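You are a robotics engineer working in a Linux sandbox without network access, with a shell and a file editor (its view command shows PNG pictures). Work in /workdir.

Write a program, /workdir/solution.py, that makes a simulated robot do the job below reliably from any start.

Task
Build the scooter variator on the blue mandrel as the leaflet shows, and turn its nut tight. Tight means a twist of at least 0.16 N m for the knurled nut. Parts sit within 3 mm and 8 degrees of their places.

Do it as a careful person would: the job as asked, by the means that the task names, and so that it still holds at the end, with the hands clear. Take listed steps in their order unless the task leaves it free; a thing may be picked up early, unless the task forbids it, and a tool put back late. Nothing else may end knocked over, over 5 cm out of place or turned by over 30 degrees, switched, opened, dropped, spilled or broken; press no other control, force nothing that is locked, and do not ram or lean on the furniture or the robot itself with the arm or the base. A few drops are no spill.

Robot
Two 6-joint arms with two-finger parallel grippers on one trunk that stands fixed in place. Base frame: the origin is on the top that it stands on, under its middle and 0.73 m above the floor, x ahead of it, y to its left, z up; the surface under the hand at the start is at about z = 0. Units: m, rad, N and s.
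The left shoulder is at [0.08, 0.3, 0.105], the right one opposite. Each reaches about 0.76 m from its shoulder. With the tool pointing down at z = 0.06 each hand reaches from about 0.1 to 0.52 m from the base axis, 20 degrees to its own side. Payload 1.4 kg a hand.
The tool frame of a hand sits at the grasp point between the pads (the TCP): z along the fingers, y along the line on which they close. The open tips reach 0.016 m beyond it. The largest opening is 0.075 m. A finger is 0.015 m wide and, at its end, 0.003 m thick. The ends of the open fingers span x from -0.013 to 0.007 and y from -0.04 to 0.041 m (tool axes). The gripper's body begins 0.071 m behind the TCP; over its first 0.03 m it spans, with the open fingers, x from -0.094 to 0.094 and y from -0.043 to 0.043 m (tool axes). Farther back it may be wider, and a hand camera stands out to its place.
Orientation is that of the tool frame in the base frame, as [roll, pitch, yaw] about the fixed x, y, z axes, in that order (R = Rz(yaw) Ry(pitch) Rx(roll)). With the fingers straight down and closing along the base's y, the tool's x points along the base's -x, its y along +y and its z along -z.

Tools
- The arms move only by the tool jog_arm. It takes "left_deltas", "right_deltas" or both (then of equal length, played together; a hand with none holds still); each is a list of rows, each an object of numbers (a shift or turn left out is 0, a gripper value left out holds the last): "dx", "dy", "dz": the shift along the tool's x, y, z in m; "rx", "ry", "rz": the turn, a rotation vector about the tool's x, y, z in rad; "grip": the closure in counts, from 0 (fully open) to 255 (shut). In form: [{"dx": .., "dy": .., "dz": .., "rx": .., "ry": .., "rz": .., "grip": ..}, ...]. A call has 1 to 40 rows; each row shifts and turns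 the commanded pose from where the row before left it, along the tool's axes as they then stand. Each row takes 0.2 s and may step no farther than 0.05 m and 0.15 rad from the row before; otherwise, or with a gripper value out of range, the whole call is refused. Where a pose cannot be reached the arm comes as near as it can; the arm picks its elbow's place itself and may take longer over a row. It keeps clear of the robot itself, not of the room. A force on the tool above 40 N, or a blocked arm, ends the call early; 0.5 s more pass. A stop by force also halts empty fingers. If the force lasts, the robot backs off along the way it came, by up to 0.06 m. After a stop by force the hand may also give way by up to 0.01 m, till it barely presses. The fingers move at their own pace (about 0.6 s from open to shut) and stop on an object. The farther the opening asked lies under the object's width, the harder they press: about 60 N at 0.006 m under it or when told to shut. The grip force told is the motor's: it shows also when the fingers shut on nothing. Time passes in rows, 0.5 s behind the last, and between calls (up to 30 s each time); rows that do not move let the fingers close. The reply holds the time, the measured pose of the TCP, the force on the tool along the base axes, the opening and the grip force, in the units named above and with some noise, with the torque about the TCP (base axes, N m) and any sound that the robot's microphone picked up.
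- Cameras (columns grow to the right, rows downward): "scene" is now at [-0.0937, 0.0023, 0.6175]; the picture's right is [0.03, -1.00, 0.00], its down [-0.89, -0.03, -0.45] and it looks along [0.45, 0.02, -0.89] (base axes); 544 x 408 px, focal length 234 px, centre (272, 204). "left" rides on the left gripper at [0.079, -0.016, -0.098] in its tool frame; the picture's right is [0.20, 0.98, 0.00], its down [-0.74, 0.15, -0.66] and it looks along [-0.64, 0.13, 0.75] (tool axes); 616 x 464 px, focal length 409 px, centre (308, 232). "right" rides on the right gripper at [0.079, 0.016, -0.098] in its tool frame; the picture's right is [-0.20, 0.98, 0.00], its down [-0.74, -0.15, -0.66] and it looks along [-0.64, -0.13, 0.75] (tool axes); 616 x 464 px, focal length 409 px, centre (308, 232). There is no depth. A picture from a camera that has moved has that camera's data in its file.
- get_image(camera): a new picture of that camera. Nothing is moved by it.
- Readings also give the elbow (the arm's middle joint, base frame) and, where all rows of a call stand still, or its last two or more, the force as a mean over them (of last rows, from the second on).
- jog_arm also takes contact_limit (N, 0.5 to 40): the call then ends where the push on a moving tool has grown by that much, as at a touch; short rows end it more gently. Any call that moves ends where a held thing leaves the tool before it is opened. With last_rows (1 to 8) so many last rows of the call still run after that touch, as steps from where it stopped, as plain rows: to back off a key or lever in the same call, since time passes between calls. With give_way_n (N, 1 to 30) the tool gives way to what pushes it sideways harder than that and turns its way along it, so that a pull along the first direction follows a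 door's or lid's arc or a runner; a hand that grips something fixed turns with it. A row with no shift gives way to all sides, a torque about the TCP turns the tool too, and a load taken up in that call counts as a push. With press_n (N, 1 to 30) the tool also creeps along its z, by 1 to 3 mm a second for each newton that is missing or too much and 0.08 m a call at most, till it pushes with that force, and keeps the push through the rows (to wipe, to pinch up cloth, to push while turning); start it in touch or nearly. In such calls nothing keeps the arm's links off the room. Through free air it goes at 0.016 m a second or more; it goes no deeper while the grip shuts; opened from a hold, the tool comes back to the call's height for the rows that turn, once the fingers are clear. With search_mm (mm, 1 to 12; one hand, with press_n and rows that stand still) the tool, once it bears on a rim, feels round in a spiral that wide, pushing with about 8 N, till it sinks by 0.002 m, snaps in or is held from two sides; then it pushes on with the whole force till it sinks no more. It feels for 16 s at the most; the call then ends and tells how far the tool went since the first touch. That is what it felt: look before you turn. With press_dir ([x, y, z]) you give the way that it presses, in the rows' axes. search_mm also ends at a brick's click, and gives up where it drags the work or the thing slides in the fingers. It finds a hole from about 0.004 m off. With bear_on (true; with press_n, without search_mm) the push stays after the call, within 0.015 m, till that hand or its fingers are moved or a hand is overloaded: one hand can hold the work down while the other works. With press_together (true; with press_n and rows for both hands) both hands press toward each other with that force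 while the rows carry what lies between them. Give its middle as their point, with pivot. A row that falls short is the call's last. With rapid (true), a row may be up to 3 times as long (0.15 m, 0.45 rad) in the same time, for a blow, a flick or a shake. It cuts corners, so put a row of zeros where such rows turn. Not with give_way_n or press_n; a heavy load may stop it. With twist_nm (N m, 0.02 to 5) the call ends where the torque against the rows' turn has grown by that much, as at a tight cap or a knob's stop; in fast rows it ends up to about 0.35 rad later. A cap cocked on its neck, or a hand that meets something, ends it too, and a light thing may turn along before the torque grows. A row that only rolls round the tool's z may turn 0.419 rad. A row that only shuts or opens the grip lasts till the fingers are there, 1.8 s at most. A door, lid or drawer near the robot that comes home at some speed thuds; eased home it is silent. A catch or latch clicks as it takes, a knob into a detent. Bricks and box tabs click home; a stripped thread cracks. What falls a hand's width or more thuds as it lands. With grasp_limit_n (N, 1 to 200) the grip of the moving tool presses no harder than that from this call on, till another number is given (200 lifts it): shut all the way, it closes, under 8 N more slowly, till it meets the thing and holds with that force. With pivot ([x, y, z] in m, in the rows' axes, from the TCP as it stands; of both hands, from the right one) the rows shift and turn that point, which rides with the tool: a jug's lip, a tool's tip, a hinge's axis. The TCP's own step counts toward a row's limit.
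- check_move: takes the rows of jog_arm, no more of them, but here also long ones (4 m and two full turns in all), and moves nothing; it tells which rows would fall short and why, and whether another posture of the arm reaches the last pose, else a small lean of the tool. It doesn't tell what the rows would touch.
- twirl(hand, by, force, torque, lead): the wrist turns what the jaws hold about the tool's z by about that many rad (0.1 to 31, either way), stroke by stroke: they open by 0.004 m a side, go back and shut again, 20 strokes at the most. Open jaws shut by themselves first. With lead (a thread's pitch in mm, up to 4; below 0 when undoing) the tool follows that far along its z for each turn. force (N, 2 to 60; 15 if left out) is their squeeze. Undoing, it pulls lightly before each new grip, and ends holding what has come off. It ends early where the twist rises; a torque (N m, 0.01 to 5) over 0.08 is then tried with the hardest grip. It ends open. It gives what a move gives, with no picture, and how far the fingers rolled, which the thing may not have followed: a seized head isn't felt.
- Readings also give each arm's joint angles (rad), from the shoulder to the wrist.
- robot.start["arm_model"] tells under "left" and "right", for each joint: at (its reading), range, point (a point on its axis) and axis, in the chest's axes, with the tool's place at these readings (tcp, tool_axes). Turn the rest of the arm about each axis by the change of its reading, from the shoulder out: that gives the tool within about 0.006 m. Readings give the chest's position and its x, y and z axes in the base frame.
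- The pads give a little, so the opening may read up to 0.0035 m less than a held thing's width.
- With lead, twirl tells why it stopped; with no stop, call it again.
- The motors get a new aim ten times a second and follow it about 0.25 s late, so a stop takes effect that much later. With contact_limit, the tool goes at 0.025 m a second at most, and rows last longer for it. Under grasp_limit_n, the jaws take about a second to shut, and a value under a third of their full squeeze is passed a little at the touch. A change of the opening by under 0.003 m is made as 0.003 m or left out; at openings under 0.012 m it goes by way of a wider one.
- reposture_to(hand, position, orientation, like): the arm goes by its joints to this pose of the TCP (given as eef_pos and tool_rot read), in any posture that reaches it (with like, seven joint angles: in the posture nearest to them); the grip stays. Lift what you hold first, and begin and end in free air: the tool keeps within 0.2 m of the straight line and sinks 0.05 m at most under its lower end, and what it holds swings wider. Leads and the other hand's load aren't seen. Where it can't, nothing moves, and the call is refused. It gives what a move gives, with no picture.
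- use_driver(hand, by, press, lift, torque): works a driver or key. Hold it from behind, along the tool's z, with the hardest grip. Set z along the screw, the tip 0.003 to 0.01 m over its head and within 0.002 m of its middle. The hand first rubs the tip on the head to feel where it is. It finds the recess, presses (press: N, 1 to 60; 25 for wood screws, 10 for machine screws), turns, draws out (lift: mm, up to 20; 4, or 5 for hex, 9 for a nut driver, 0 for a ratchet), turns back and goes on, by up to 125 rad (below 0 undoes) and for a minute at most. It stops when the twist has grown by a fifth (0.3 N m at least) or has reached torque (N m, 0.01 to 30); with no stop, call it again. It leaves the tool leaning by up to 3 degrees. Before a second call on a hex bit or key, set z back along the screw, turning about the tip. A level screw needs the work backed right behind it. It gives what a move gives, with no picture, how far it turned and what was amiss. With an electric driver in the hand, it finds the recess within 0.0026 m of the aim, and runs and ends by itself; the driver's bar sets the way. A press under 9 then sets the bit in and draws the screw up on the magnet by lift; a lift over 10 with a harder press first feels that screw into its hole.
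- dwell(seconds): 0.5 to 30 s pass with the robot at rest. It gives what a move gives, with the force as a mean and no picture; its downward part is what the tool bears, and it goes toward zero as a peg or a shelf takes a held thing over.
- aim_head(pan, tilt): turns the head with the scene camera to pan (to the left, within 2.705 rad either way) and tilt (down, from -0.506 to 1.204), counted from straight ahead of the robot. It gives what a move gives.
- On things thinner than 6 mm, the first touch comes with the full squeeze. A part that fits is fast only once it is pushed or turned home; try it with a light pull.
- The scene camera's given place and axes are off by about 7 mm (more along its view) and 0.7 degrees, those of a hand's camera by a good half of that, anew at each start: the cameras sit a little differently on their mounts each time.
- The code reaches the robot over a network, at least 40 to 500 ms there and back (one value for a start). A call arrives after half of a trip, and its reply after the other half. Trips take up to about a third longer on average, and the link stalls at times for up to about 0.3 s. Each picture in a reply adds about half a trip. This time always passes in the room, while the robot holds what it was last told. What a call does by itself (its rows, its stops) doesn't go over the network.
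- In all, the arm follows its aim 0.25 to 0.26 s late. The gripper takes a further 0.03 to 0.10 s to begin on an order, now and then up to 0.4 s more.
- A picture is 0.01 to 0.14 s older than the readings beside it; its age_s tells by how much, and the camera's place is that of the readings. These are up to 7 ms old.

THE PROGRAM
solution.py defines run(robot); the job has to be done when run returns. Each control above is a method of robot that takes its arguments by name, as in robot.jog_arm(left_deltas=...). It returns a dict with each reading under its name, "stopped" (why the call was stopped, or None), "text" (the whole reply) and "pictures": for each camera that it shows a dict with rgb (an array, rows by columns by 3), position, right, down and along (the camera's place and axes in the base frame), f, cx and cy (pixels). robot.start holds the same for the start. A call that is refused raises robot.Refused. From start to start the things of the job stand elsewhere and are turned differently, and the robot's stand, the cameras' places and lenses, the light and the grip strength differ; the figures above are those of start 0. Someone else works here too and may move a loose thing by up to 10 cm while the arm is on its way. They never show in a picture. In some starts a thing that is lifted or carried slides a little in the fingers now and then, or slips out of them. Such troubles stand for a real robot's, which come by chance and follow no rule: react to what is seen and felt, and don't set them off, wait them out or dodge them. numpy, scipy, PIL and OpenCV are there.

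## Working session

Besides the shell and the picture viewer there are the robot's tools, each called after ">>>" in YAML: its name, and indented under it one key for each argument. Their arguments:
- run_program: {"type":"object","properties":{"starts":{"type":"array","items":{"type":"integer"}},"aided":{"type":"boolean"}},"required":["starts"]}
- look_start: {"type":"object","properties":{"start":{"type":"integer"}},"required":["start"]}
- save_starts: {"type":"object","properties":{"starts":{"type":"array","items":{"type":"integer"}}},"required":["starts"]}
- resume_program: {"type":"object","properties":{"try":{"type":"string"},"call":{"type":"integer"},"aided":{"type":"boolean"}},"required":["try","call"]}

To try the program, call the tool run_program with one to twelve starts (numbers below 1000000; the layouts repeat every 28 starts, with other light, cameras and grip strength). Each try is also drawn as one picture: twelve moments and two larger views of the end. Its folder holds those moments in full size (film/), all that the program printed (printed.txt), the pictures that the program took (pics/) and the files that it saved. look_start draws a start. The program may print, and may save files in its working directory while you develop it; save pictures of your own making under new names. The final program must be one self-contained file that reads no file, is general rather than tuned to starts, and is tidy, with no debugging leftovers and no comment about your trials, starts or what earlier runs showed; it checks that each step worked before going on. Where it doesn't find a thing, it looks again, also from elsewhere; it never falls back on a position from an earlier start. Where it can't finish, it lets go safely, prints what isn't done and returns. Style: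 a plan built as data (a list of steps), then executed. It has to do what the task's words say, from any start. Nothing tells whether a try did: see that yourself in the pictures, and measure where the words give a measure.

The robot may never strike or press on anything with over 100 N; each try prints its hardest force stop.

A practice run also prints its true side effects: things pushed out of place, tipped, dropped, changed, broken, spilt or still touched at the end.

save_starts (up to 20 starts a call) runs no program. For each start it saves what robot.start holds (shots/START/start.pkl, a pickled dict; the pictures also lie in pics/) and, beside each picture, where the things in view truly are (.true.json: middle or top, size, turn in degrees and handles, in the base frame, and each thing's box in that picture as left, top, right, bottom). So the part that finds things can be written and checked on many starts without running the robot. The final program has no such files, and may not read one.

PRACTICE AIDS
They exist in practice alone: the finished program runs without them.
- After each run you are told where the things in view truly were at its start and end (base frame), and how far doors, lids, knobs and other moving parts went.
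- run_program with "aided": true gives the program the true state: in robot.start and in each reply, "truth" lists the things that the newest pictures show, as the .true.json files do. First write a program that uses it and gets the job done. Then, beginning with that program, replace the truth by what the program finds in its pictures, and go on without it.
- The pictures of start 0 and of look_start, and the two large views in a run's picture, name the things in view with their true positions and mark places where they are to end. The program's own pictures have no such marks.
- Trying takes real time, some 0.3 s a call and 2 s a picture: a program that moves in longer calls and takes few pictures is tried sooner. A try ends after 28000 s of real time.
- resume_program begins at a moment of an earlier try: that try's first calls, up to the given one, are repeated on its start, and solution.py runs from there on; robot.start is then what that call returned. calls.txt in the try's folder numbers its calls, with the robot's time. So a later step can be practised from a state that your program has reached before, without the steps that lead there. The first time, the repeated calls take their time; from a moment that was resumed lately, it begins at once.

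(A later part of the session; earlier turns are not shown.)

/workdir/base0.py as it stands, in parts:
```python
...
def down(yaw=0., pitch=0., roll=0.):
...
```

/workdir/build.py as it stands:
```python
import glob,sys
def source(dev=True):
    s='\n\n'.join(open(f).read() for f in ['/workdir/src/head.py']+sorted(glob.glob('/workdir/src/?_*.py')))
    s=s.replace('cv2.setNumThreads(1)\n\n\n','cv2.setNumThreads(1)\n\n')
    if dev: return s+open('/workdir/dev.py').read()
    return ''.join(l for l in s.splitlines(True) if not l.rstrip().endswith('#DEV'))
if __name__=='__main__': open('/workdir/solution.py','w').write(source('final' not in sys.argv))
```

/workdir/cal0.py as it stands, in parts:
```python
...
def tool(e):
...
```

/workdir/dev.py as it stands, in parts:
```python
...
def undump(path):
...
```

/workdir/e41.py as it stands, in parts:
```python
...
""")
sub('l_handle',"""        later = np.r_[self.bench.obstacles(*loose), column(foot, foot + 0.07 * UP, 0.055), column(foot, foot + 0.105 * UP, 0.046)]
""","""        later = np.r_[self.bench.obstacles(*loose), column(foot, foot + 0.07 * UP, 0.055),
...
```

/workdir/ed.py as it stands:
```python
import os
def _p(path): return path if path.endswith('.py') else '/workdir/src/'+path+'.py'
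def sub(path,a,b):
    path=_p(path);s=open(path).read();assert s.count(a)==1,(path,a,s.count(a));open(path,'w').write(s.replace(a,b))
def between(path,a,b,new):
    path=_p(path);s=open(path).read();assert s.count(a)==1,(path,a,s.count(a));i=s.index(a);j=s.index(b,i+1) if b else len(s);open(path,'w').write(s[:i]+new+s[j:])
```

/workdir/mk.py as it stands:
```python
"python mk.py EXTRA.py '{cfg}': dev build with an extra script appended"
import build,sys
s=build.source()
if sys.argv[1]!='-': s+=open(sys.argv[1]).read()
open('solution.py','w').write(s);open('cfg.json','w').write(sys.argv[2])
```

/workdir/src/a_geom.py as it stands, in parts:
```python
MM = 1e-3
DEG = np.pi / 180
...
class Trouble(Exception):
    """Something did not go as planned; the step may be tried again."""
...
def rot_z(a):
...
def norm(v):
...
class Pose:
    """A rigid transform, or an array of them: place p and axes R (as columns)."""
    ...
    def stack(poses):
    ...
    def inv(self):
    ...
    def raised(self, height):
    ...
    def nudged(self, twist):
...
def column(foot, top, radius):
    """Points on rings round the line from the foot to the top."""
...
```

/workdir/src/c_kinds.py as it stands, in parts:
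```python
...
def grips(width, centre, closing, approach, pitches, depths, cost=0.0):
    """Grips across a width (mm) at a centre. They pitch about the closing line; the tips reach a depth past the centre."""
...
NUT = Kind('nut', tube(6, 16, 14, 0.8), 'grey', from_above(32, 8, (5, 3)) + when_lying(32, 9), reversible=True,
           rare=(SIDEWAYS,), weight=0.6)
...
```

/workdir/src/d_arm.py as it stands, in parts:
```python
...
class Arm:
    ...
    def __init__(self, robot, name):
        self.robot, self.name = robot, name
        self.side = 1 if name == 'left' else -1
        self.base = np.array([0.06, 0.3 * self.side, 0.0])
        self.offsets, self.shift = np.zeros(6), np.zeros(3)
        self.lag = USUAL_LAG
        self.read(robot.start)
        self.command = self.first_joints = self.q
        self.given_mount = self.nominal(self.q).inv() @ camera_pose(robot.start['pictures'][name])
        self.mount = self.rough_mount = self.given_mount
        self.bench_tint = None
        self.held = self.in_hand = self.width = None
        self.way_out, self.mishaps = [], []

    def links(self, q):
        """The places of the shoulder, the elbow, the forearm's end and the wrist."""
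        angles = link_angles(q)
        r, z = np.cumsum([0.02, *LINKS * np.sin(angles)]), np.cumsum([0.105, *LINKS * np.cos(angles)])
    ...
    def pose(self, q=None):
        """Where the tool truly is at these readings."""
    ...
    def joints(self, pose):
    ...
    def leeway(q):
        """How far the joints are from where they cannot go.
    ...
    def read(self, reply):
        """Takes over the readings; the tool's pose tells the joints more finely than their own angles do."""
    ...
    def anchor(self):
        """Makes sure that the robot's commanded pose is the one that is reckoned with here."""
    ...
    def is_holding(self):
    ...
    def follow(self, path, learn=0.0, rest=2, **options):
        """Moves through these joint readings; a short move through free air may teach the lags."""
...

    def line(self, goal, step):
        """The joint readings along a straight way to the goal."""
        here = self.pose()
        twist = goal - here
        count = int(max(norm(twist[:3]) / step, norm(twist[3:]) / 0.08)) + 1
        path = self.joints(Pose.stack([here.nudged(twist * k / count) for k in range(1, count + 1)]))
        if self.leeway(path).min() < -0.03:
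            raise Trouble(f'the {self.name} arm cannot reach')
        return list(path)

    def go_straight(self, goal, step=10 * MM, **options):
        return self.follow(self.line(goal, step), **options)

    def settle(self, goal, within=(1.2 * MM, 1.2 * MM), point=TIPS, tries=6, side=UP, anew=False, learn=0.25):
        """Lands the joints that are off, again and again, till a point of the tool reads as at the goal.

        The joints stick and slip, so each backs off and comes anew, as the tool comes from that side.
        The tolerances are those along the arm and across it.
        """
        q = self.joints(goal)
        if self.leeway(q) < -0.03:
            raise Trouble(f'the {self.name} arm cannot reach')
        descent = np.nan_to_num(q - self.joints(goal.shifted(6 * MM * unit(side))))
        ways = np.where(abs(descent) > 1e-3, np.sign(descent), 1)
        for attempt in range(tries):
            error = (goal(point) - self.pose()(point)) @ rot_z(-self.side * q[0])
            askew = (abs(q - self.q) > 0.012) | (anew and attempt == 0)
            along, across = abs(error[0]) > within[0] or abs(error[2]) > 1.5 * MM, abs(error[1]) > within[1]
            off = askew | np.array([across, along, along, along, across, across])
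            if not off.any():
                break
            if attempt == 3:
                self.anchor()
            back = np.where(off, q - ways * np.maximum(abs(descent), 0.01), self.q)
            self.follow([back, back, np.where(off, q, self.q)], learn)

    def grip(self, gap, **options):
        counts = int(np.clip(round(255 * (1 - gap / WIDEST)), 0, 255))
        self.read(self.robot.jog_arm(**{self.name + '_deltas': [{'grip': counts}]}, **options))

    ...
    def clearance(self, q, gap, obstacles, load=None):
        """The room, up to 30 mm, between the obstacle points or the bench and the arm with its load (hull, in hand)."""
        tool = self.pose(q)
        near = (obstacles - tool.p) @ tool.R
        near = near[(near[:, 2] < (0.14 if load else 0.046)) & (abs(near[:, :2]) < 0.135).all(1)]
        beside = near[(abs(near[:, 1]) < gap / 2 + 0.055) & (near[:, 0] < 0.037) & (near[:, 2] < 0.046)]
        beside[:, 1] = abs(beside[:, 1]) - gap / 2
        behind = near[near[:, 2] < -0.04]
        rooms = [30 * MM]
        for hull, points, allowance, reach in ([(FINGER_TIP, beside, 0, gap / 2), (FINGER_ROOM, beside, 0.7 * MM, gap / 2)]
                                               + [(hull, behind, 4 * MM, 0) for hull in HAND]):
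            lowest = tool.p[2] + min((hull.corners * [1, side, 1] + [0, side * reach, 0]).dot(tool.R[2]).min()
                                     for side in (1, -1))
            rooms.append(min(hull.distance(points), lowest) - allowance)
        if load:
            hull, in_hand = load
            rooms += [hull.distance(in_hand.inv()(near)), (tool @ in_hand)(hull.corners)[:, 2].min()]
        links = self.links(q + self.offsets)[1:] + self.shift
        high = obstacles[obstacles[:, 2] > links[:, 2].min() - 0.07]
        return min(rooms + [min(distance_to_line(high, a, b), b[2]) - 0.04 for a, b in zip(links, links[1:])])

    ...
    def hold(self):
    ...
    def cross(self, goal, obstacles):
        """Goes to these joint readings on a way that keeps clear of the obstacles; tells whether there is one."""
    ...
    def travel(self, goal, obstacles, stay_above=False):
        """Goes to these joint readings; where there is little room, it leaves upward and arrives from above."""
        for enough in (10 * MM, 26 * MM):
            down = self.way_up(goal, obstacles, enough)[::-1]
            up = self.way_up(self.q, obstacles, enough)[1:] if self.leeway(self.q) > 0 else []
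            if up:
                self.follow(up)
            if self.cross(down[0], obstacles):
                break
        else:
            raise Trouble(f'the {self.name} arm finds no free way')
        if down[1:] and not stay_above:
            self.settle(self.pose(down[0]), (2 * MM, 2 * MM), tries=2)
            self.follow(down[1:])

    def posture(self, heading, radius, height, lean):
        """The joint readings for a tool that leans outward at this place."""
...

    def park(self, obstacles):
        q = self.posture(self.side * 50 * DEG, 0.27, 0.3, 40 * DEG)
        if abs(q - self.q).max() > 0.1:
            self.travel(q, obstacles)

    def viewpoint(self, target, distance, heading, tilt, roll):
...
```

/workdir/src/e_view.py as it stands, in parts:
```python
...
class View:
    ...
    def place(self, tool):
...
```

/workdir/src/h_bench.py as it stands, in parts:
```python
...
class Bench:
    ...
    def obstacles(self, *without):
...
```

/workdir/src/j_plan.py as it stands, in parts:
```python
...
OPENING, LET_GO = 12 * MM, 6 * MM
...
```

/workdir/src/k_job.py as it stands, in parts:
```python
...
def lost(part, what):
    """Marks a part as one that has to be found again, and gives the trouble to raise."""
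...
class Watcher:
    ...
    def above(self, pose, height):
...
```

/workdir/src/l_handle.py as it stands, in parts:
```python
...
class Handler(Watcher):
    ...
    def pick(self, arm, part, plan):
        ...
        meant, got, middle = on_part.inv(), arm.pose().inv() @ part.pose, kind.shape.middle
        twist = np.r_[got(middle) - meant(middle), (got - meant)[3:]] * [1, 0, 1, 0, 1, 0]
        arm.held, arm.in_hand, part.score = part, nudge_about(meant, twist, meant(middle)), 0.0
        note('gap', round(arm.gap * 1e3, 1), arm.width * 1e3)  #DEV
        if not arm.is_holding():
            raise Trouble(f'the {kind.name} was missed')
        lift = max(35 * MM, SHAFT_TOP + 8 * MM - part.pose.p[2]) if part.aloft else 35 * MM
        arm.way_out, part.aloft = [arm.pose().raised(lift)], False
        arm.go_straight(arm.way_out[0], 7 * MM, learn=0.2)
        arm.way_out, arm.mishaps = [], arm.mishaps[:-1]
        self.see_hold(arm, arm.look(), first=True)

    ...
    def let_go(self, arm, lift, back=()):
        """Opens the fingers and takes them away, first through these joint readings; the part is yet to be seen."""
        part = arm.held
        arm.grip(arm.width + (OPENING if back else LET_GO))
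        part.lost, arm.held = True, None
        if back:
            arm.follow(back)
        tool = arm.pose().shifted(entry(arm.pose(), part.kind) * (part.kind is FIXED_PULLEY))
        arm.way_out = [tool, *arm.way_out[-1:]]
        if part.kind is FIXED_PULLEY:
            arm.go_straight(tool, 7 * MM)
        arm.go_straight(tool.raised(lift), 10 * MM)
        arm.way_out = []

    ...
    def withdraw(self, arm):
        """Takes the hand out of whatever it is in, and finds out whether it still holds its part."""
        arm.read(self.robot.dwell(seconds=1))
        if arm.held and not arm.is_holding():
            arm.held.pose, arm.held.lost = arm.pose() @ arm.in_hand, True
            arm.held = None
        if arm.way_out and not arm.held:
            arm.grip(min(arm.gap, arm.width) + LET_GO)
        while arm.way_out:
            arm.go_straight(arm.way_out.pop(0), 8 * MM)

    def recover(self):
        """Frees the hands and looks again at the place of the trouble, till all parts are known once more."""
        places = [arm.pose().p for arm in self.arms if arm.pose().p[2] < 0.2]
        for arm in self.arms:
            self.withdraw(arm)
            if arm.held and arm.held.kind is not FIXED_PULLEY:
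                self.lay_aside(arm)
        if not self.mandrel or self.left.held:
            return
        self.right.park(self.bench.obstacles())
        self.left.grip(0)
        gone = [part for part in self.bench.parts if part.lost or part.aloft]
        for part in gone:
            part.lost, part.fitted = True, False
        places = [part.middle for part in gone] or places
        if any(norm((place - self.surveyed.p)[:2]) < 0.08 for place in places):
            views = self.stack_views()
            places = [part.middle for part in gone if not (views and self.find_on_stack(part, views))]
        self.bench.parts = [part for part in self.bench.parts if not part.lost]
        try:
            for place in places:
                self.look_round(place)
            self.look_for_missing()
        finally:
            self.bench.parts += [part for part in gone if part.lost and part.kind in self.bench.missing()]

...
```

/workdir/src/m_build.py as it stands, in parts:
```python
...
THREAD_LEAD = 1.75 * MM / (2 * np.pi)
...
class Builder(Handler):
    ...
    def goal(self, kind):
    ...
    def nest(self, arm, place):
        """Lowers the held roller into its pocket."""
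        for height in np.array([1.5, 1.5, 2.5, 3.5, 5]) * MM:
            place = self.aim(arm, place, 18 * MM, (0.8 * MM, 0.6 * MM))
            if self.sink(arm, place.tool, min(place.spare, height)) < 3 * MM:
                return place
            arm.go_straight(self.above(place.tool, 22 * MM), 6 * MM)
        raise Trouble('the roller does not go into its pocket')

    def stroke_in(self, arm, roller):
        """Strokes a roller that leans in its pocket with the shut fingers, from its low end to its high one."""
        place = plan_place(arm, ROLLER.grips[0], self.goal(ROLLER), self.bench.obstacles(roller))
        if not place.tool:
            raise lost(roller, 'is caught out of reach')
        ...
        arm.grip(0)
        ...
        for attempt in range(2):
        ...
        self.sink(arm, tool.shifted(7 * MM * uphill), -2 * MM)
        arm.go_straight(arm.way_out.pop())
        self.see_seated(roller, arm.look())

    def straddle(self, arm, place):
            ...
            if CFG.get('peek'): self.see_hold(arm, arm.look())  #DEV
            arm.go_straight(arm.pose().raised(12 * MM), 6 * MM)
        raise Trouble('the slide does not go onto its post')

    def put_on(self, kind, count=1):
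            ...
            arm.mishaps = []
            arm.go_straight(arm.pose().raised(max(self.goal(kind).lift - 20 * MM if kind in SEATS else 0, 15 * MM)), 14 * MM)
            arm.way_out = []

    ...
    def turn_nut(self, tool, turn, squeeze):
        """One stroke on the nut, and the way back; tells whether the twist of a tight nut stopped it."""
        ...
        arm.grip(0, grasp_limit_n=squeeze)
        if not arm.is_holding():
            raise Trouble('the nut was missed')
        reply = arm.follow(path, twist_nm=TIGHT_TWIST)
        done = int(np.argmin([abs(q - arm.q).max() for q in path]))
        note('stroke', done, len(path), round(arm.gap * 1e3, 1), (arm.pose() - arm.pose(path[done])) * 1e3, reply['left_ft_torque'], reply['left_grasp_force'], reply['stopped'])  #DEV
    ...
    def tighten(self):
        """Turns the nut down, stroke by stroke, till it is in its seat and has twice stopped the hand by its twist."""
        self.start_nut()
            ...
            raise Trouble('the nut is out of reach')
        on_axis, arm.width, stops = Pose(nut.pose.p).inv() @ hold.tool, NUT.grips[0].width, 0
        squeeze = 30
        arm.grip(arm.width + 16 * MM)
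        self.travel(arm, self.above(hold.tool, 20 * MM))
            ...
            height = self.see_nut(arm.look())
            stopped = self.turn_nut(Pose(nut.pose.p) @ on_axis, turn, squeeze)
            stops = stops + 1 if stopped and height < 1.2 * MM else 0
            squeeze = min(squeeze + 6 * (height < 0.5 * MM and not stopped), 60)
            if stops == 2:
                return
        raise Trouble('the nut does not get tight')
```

```bash
cd /workdir; cp -r src bak/src_0500; cat > e51.py <<'EOF'
from ed import *
# parked neighbour
sub('d_arm', """        self.way_out, self.mishaps = [], []

    def links""", """        self.way_out, self.mishaps = [], []
        rest = self.links(self.parking()) * [1, -1, 1]
        self.neighbour = np.concatenate([column(a, b, 0.06) for a, b in zip(rest, rest[1:])])

    def links""")
sub('d_arm', """        tool = self.pose(q)
        near = (obstacles - tool.p) @ tool.R
""", """        tool, obstacles = self.pose(q), np.r_[obstacles, self.neighbour] if q[0] > 0.9 else obstacles
        near = (obstacles - tool.p) @ tool.R
""")
sub('d_arm', """    def park(self, obstacles):
        q = self.posture(self.side * 50 * DEG, 0.27, 0.3, 40 * DEG)
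        if abs(q - self.q).max() > 0.1:
            self.travel(q, obstacles)
""", """    def parking(self):
        \"\"\"The joint readings at which an arm waits while the other one works.\"\"\"
        return self.posture(self.side * 50 * DEG, 0.27, 0.3, 40 * DEG)

    def park(self, obstacles):
        if abs(self.parking() - self.q).max() > 0.1:
            self.travel(self.parking(), obstacles)
""")
# line, retreat
between('d_arm', "    def line(self, goal, step):", "    def settle(", '''    def line(self, goal, step):
        """The joint readings along a straight way to the goal."""
        here = self.pose()
        twist = goal - here
        count = int(max(norm(twist[:3]) / step, norm(twist[3:]) / 0.08)) + 1
        return self.joints(Pose.stack([here.nudged(twist * k / count) for k in range(1, count + 1)]))

    def go_straight(self, goal, step=10 * MM, **options):
        path = self.line(goal, step)
        if self.leeway(path).min() < -0.03:
            raise Trouble(f'the {self.name} arm cannot reach')
        return self.follow(list(path), **options)

    def retreat(self, goal, step=10 * MM, **options):
        """Goes up to a goal: straight as far as the joints allow, and from there by the shoulder alone."""
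        path = self.line(goal, step)
        path = [self.q, *path[:np.argmax(np.r_[self.leeway(path), -1] < min(self.leeway(self.q), 0) - 0.01)]]
        short = goal.p - self.pose(path[-1]).p
        if short[2] > MM or len(path) == 1:
            path.append(path[-1] - [0, max(short[2], 0) / norm((goal.p - self.base)[:2]), 0, 0, 0, 0])
        self.follow(path[1:], **options)
        if abs(path[-1] - self.q).max() > 0.06:
            self.anchor()

''')
between('d_arm', "        for attempt in range(tries):\n            error = (goal(point)", "    def grip(self", '''        extra, last_miss = np.zeros(6), np.zeros(6)
        for attempt in range(tries):
            error, miss = (goal(point) - self.pose()(point)) @ rot_z(-self.side * q[0]), q - self.q
            along = abs(error[0]) > within[0] or abs(error[2]) > 1.5 * MM or abs(miss[1:4].sum()) > 0.015
            across = (abs(error[1]) > within[1]) | (abs(miss) > 0.012)
            off = np.where([0, 1, 1, 1, 0, 0], along, across) | (anew and attempt == 0)
            if not off.any():
                break
            if attempt == 3:
                self.anchor()
            lasting = np.clip(miss, np.minimum(last_miss, 0), np.maximum(last_miss, 0))
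            extra, last_miss = np.clip(extra + lasting * (abs(lasting) > 0.004), -0.025, 0.025), miss * off * (attempt > 0)
            back = np.where(off, q + extra - ways * np.maximum(abs(descent), 0.01), self.q)
            self.follow([back, back, np.where(off, q + extra, self.q)], learn)

''')
sub('d_arm', """        The tolerances are those along the arm and across it.
""", """        A joint that misses twice on one side is told to go farther. The tolerances are along the arm and across it.
""")
sub('d_arm', """            if self.cross(down[0], obstacles):
                break
""", """            if self.cross(down[0], obstacles):
                break
            self.anchor()
""")
# handling
sub('l_handle', """        if not arm.is_holding():
            raise Trouble(f'the {kind.name} was missed')
""", """        if not arm.is_holding():
            arm.held = None
            raise lost(part, 'was missed')
""")
sub('l_handle', "arm.go_straight(arm.way_out[0], 7 * MM, learn=0.2)", "arm.retreat(arm.way_out[0], 7 * MM, learn=0.2)")
sub('l_handle', "        arm.go_straight(tool.raised(lift), 10 * MM)\n", "        arm.retreat(tool.raised(lift))\n")
between('l_handle', "        if arm.held and not arm.is_holding():\n            arm.held.pose", "    def recover(", '''        if arm.held and arm.gap > 8 * MM and not arm.way_out:
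            arm.width = arm.gap + MM
        if arm.held and not arm.is_holding():
            arm.held.pose, arm.held.lost = arm.pose() @ arm.in_hand, True
            arm.held = None
        if arm.way_out and not arm.held:
            arm.grip(min(arm.gap, arm.width) + LET_GO)
        while arm.way_out:
            arm.retreat(arm.way_out.pop(0), 8 * MM)

    def shut_empty(self, arm):
        """Shuts the empty hand; if the fingers meet something, they let it go and rise first."""
        arm.grip(0)
        if arm.gap > 3 * MM:
            arm.grip(arm.gap + LET_GO)
            arm.retreat(arm.pose().raised(35 * MM))
            arm.grip(0)

''')
sub('l_handle', "        self.left.grip(0)\n", "        self.shut_empty(self.left)\n")
# building
sub('m_build', "arm.go_straight(self.above(place.tool, 22 * MM), 6 * MM)", "arm.retreat(self.above(place.tool, 22 * MM), 6 * MM)")
sub('m_build', """        arm.go_straight(arm.way_out.pop())
        self.see_seated""", """        arm.retreat(arm.way_out.pop())
        self.see_seated""")
sub('m_build', """        arm.go_straight(arm.way_out.pop())
        self.see_stack""", """        arm.retreat(arm.way_out.pop())
        self.see_stack""")
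sub('m_build', "arm.go_straight(arm.pose().raised(12 * MM), 6 * MM)", "arm.retreat(arm.pose().raised(12 * MM), 6 * MM)")
sub('m_build', "arm.go_straight(arm.pose().raised(max(self.goal(kind).lift", "arm.retreat(arm.pose().raised(max(self.goal(kind).lift")
sub('m_build', """            stops = stops + 1 if stopped and height < 1.2 * MM else 0
""", """            stops = stops + 1 if stopped and height < 2.5 * MM else 0
""")
sub('m_build', "            if stops == 2:\n", "            if stops >= (2 if height < 1.2 * MM else 4):\n")
sub('m_build', "till it is in its seat and has twice stopped the hand by its twist.", "till it is in its seat and its twist stops the hand again and again.")
EOF
python e51.py; grep -n "\.line(" src/*.py; grep -n "squeeze = min" src/m_build.py; python chk.py | grep -v "unused local\|attr? self C"; grep -n "def distance_to_line" -A8 src/a_geom.py
```

```text
src/d_arm.py:210:        path = self.line(goal, step)
src/d_arm.py:217:        path = self.line(goal, step)
314:            squeeze = min(squeeze + 6 * (height < 0.5 * MM and not stopped), 60)
unused globals ['_LOG', 'all_round', 'fin_grip', 'glob', 'io']
unused defs ['persistent_id', 'persistent_load', 'reducer_override']
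long lines []
56:def distance_to_line(points, a, b):
57-    """How near the points come to the line from a to b."""
58-    share = np.clip((points - a) @ (b - a) / norm(b - a) ** 2, 0, 1)
59-    return norm(points - a - share[:, None] * (b - a)).min(initial=1.0)
60-
61-
62-def ring(radius, count, first=0.0):
63-    a = first + np.arange(count) * 2 * np.pi / count
64-    return radius * np.c_[np.cos(a), np.sin(a)]
```

```bash
cd /workdir; cat > e52.py <<'EOF'
from ed import *
sub('l_handle', """            arm.held = None
            raise lost(part, 'was missed')""", """            arm.held, arm.width = None, arm.gap
            raise lost(part, 'was missed')""")
sub('m_build', """        on_axis, arm.width, stops = Pose(nut.pose.p).inv() @ hold.tool, NUT.grips[0].width, 0
        squeeze = 30
""", """        on_axis, arm.width = Pose(nut.pose.p).inv() @ hold.tool, NUT.grips[0].width
        stops, last_way = 0, 0.0
""")
sub('m_build', """            stopped = self.turn_nut(Pose(nut.pose.p) @ on_axis, turn, squeeze)
""", """            squeeze = float(np.interp(last_way, (1.4 * MM, 5 * MM), (30, 60)))
            stopped = self.turn_nut(Pose(nut.pose.p) @ on_axis, turn, squeeze)
""")
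sub('m_build', """            squeeze = min(squeeze + 6 * (height < 0.5 * MM and not stopped), 60)
""", """            last_way += turn * THREAD_LEAD * (height < 2 * MM and not stopped)
""")
sub('m_build', '''till it is in its seat and its twist stops the hand again and again."""''', '''till it is in its seat and its twist stops the hand again and again.

        The fingers squeeze harder where the strokes go on for longer than the thread does.
        """''')
EOF
python e52.py; for d in runs/02[267]_start*; do echo -n "$d: "; grep "stroke " $d/notes.txt | tail -6 | awk '{s=($0~/stopped/)?"S":"-"; match($0,/\] [0-9.]+ (None|stopped)/); printf "%s%s ", substr($0,RSTART+2,4), s}'; echo -n " | "; grep "nut nut" $d/notes.txt | tail -6 | sed 's/.*\[//; s/\]//' | awk '{printf "%s ", $3}'; echo; done
```

```text
runs/022_start51: 26.0- 29.4- 26.9- 27.9- 27.6S 25.5S  | 3.9 3. 2.4 1.9 0.8 0.6 
runs/022_start52: 28.3- 28.9- 27.9- 28.5- 26.4S 27.4S  | 3.7 2.6 2.1 1.2 0.6 0.3 
runs/022_start53: 26.6- 25.8- 28.3- 26.9- 26.3S 27.0S  | 3.9 2.8 2.2 1.8 0.7 0.4 
runs/022_start54: 26.1- 26.7- 26.7- 27.5- 26.5S 26.9S  | 3.7 2.6 2.2 1.8 0.7 0.3 
runs/022_start55:  | 
runs/026_start112: 29.3- 28.9- 28.7- 28.5- 29.4S 29.7S  | 3.6 2.5 2. 1.7 0.5 0.1 
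runs/026_start119: 26.7- 26.8- 26.8- 26.1- 26.4S 27.1S  | 3.8 2.8 2.2 1.7 0.8 0.3 
runs/026_start125: 25.9- 26.7- 25.4- 26.0- 26.8S 28.9S  | 3.8 2.6 2. 1.6 0.7 0.1 
runs/026_start127: 27.0- 28.8- 27.6- 26.8- 28.3S 26.2S  | 3.9 2.6 2.1 1.8 0.6 0.2 
runs/026_start130: 26.3- 25.9- 26.5- 27.5- 27.0S 26.8S  | 3.5 2.5 1.8 1.6 0.5 0.1 
runs/026_start134:  | 
runs/027_start113: 26.9- 27.1- 26.5- 27.1- 26.1S 27.4S  | 3.8 2.7 2.1 1.8 0.6 0.2 
runs/027_start114:  | 
runs/027_start115: 30.8- 30.1- 30.0- 30.6- 30.5S 27.3S  | 3.6 2.4 2. 1.4 0.4 0.3 
runs/027_start116: 26.2- 27.5- 25.7- 27.5S 28.8S 28.0S  | 3.5 2.5 2. 1.4 0.6 0.6 
runs/027_start117:  | 
runs/027_start124: 28.1- 27.1- 26.9- 27.3- 27.4S 28.4S  | 4. 2.6 2.2 2. 0.8 0.3 
runs/027_start129: 28.0S 27.0S 27.6S 26.7S 28.8S 26.8S  | 1.3 0.5 1.4 1.2 0.2 0.3 
runs/027_start139: 26.8- 26.0- 27.6- 27.9- 27.0S 25.5S  | 3.4 2.6 2.1 1.8 0.8 0.5 
runs/027_start162: 26.9- 26.7- 27.9- 26.4- 27.2S 27.1S  | 3.8 2.8 2.2 1.9 0.7 0.4 
```

```bash
cd /workdir; python mk.py - '{"views":1,"peek":0,"attempts":6}'; cat > u45.py <<'EOF'
exec(open('off.py').read())
job=undump('runs/027_start139/job17_call1052.pkl')
a=job.left; rest=a.links(a.parking())*[1,-1,1]; a.neighbour=np.concatenate([column(x,y,0.06) for x,y in zip(rest,rest[1:])])
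print(rest*1e3, len(a.neighbour))
o=job.bench.obstacles()
for q in ([1.5,0.7,1.3,1.,1.6,0.3],[1.5,0.4,1.35,1.,1.6,0.3],[1.2,0.7,1.3,1.,1.6,0.3],[1.2,0.4,1.35,1.,1.6,0.3]):
    q=np.array(q); print(a.pose(q).p*1e3, a.clearance(q,0.03,np.zeros((0,3))+o[:1]))
EOF
timeout 100 python u45.py
```

```text
[[  73.2 -315.   105. ]
 [  33.1 -269.4  361.9]
 [ 167.2 -422.3  511.1]
 [ 197.1 -456.4  452.7]] 1650
[  76.4 -144.4   15. ] -0.001734179582232577
[  76.3 -141.7  127.1] 0.015807860757911466
[ 204.5 -116.3   15. ] -0.001734179582232577
[ 203.5 -113.8  127.1] 0.03
```

>>> run_program:
  starts: [201,202]

```text
start 201: the program ran to its end; ended at 1600 s after 1006 calls; force stops 0; side effects: none; picture: runs/029_start201/film.png
truly, at the start (base frame, m): blue mandrel middle [0.325, 0.095, 0.065], turned -90.0 degrees; finned fixed pulley middle [0.454, 0.262, 0.036], turned -96.0 degrees; brass shim middle [0.207, 0.127, 0.017], turned -102.0 degrees; steel boss middle [0.216, 0.036, 0.017], turned -10.0 degrees; sliding pulley middle [0.204, 0.329, 0.024], turned 19.0 degrees; orange roller middle [0.256, 0.232, 0.01], turned -88.0 degrees; orange roller middle [0.13, -0.096, 0.01], turned -128.0 degrees; orange roller middle [0.149, 0.2, 0.01], turned 17.0 degrees; orange roller middle [0.48, 0.057, 0.01], turned 50.0 degrees; orange roller middle [0.31, -0.155, 0.01], turned 105.0 degrees; orange roller middle [0.475, -0.107, 0.01], turned -61.0 degrees; gold ramp plate middle [0.344, -0.053, 0.009], turned -178.0 degrees; white slide middle [0.085, -0.057, 0.009], turned -148.0 degrees; white slide middle [0.49, -0.171, 0.009], turned -131.0 degrees; white slide middle [0.518, -0.24, 0.009], turned -30.0 degrees; dark spacer middle [0.479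, 0.158, 0.005], turned -122.0 degrees
truly, at the end (base frame, m): blue mandrel middle [0.325, 0.095, 0.065], turned -90.0 degrees; finned fixed pulley middle [0.325, 0.094, 0.044], turned -132.0 degrees; sliding pulley middle [0.325, 0.095, 0.078], turned 55.0 degrees; orange roller middle [0.298, 0.097, 0.077], turned -4.0 degrees; orange roller middle [0.336, 0.07, 0.077], turned 115.0 degrees; orange roller middle [0.309, 0.072, 0.077], turned -125.0 degrees; gold ramp plate middle [0.325, 0.095, 0.096], turned 175.0 degrees; white slide middle [0.354, 0.074, 0.095], turned -36.0 degrees; white slide middle [0.292, 0.079, 0.095], turned -155.0 degrees; white slide middle [0.327, 0.131, 0.095], turned 85.0 degrees; dark spacer middle [0.325, 0.095, 0.11], turned -137.0 degrees; knurled nut middle [0.325, 0.095, 0.123], turned 61.0 degrees; dome nut middle [0.225, -0.465, 0.013], turned -90.0 degrees; copper head gasket middle [0.23, -0.377, 0.018], turned -90.0 degrees; gasket rest middle [0.23, -0.325, 0.009], turned -90.0 degrees; black reed valve middle [0.315, -0.74, 0.028], turned -90.0 degrees
The variator is built and its nut is tight.

start 202: the program ran to its end; ended at 1672 s after 1081 calls; force stops 0; side effects: none; picture: runs/029_start202/film.png
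truly, at the start (base frame, m): blue mandrel middle [0.312, 0.021, 0.065], turned -93.0 degrees; finned fixed pulley middle [0.422, 0.169, 0.036], turned -85.0 degrees; steel boss middle [0.466, 0.027, 0.017], turned 45.0 degrees; sliding pulley middle [0.267, 0.245, 0.024], turned 137.0 degrees; orange roller middle [0.271, 0.108, 0.01], turned 83.0 degrees; orange roller middle [0.132, -0.25, 0.01], turned 84.0 degrees; orange roller middle [0.2, 0.142, 0.01], turned -91.0 degrees; orange roller middle [0.34, -0.21, 0.01], turned -159.0 degrees; orange roller middle [0.186, -0.159, 0.008], turned -80.0 degrees; orange roller middle [0.152, -0.04, 0.01], turned 10.0 degrees; gold ramp plate middle [0.423, -0.117, 0.009], turned -20.0 degrees; white slide middle [0.502, -0.261, 0.009], turned -160.0 degrees; dark spacer middle [0.422, 0.264, 0.005], turned -130.0 degrees; knurled nut middle [0.133, -0.168, 0.007], turned 159.0 degrees; black finned cylinder middle [0.4, -0.351, 0.034], turned -90.0 degrees; pulley rest middle [0.422, 0.169, 0.022], turned -85.0 degrees
truly, at the end (base frame, m): blue mandrel middle [0.312, 0.021, 0.065], turned -93.0 degrees; finned fixed pulley middle [0.312, 0.021, 0.044], turned 0.0 degrees; sliding pulley middle [0.312, 0.021, 0.078], turned 161.0 degrees; orange roller middle [0.286, 0.03, 0.077], turned 161.0 degrees; orange roller middle [0.317, -0.006, 0.077], turned -79.0 degrees; orange roller middle [0.291, 0.004, 0.077], turned -139.0 degrees; gold ramp plate middle [0.312, 0.021, 0.096], turned -79.0 degrees; white slide middle [0.335, -0.005, 0.095], turned -48.0 degrees; white slide middle [0.324, 0.056, 0.095], turned 71.0 degrees; white slide middle [0.276, 0.014, 0.095], turned -169.0 degrees; dark spacer middle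 [0.312, 0.021, 0.11], turned -178.0 degrees; knurled nut middle [0.312, 0.021, 0.123], turned -86.0 degrees; copper head gasket middle [0.23, -0.427, 0.018], turned -90.0 degrees; gasket rest middle [0.23, -0.375, 0.009], turned -90.0 degrees; green base gasket middle [0.23, -0.323, 0.018], turned -90.0 degrees; black finned cylinder middle [0.4, -0.351, 0.034], turned -90.0 degrees
The right arm keeps its aim: it found no way there; nothing moved
The variator is built and its nut is tight.
```

```bash
cd /workdir; ls -l --time-style=full-iso runs/029_start20*/{solution.py,cache.pkl,job7*,job14*,job21*,film.png,notes.txt} | awk '{print $7,$9}'; grep -c "" runs/029_start20*/notes.txt; grep TROUBLE runs/029_start20*/notes.txt; ps aux --sort=-%cpu | head -5 | cut -c1-200; uptime
```

```text
05:01:31.354878125 runs/029_start201/cache.pkl
00:00:00.000000000 runs/029_start201/film.png
05:21:16.696655473 runs/029_start201/job14_call595.pkl
05:36:37.847593228 runs/029_start201/job21_call891.pkl
05:09:05.533623744 runs/029_start201/job7_call342.pkl
05:59:25.733100378 runs/029_start201/notes.txt
04:57:12.674175244 runs/029_start201/solution.py
05:01:47.609625246 runs/029_start202/cache.pkl
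00:00:00.000000000 runs/029_start202/film.png
05:24:30.044709949 runs/029_start202/job14_call687.pkl
05:38:59.694426444 runs/029_start202/job21_call966.pkl
05:10:56.477289521 runs/029_start202/job7_call369.pkl
06:01:26.237104782 runs/029_start202/notes.txt
04:57:12.372651102 runs/029_start202/solution.py
runs/029_start201/notes.txt:567
runs/029_start202/notes.txt:561
USER       PID %CPU %MEM    VSZ   RSS TTY      STAT START   TIME COMMAND
root     10946  0.5  0.0      0     0 ?        I    01:50   1:16 [kdamond.0]
root         1  0.4  0.3  68196 15024 ?        S<Ll Dec24   4:46 /process_api --firecracker-init --addr 0.0.0.0:2024 --max-ws-buffer-size 32768 --block-local-connections --log-vsock-port 5002 --contro
root     12793  0.0  0.0      0     0 ?        I    04:56   0:00 [kworker/1:0-virtio_vsock]
 06:03:53 up 17:57,  0 users,  load average: 0.31, 0.15, 0.11
```

```bash
cd /workdir; for d in runs/027_start* runs/026_start* runs/029_start*; do echo "$d $(for f in solution.py cache.pkl 'job7_*' 'job14_*' 'job21_*' notes.txt; do ls -l --time-style=+%H:%M:%S $d/$f 2>/dev/null | awk '{printf "%s ",$6}'; done)"; done; ls -l --time-style=+%H:%M:%S runs/029_start201/ov/*nut.jpg | awk '{printf "%s ",$6}'; echo; ls -l --time-style=+%H:%M:%S runs/029_start202/ov/*nut.jpg | awk '{printf "%s ",$6}'; echo;  ls -l --time-style=+%H:%M:%S runs/027_start113/ov/*nut.jpg | awk '{printf "%s ",$6}'
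```

```text
runs/027_start113 03:21:44 03:27:58 03:35:23 03:49:54 04:06:06 04:27:46 
runs/027_start114 03:22:16 03:25:27 03:32:48 04:00:58 
runs/027_start115 03:21:46 03:28:02 03:36:01 03:55:27 04:17:50 04:39:39 
runs/027_start116 03:22:18 03:27:51 03:35:51 03:52:19 04:12:05 04:31:44 
runs/027_start117 03:21:48 03:28:03 03:37:05 04:39:35 
runs/027_start124 03:22:17 03:27:44 03:34:38 03:49:43 04:09:17 04:28:06 
runs/027_start129 03:22:18 03:27:22 03:34:06 03:48:24 04:01:27 04:31:21 
runs/027_start139 03:21:46 03:27:22 03:38:54 04:00:39 04:18:11 04:41:22 
runs/027_start162 03:22:43 03:27:53 03:35:14 03:47:31 04:11:22 04:30:29 
runs/026_start112 02:09:09 02:13:42 02:20:04 02:34:32 02:47:54 03:06:21 
runs/026_start119 02:09:36 02:17:43 02:26:51 02:41:23 02:55:32 03:14:47 
runs/026_start125 02:09:08 02:13:37 02:20:43 02:31:34 02:45:06 03:03:36 
runs/026_start127 02:09:38 02:14:07 02:21:01 02:31:49 02:47:21 03:05:39 
runs/026_start130 02:09:09 02:16:42 02:23:12 02:33:44 02:47:10 03:04:34 
runs/026_start134 02:09:09 02:13:56 02:22:12 02:33:22 03:03:39 
runs/029_start201 04:57:12 05:01:31 05:09:05 05:21:16 05:36:37 05:59:25 
runs/029_start202 04:57:12 05:01:47 05:10:56 05:24:30 05:38:59 06:01:26 
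05:36:37 05:36:59 05:38:21 05:39:45 05:41:12 05:42:44 05:44:06 05:45:29 05:47:07 05:48:32 05:50:07 05:51:42 05:53:10 05:54:38 05:55:56 05:57:22 05:58:47 
05:38:59 05:39:19 05:40:45 05:42:15 05:43:40 05:45:02 05:46:30 05:48:09 05:49:31 05:51:07 05:52:38 05:54:02 05:55:24 05:56:49 05:58:18 05:59:36 06:00:47 
04:06:06 04:06:29 04:07:48 04:09:16 04:10:39 04:11:59 04:13:27 04:14:52 04:16:14 04:17:41 04:18:54 04:20:06 04:21:38 04:23:04 04:24:25 04:25:52 04:26:58 
```

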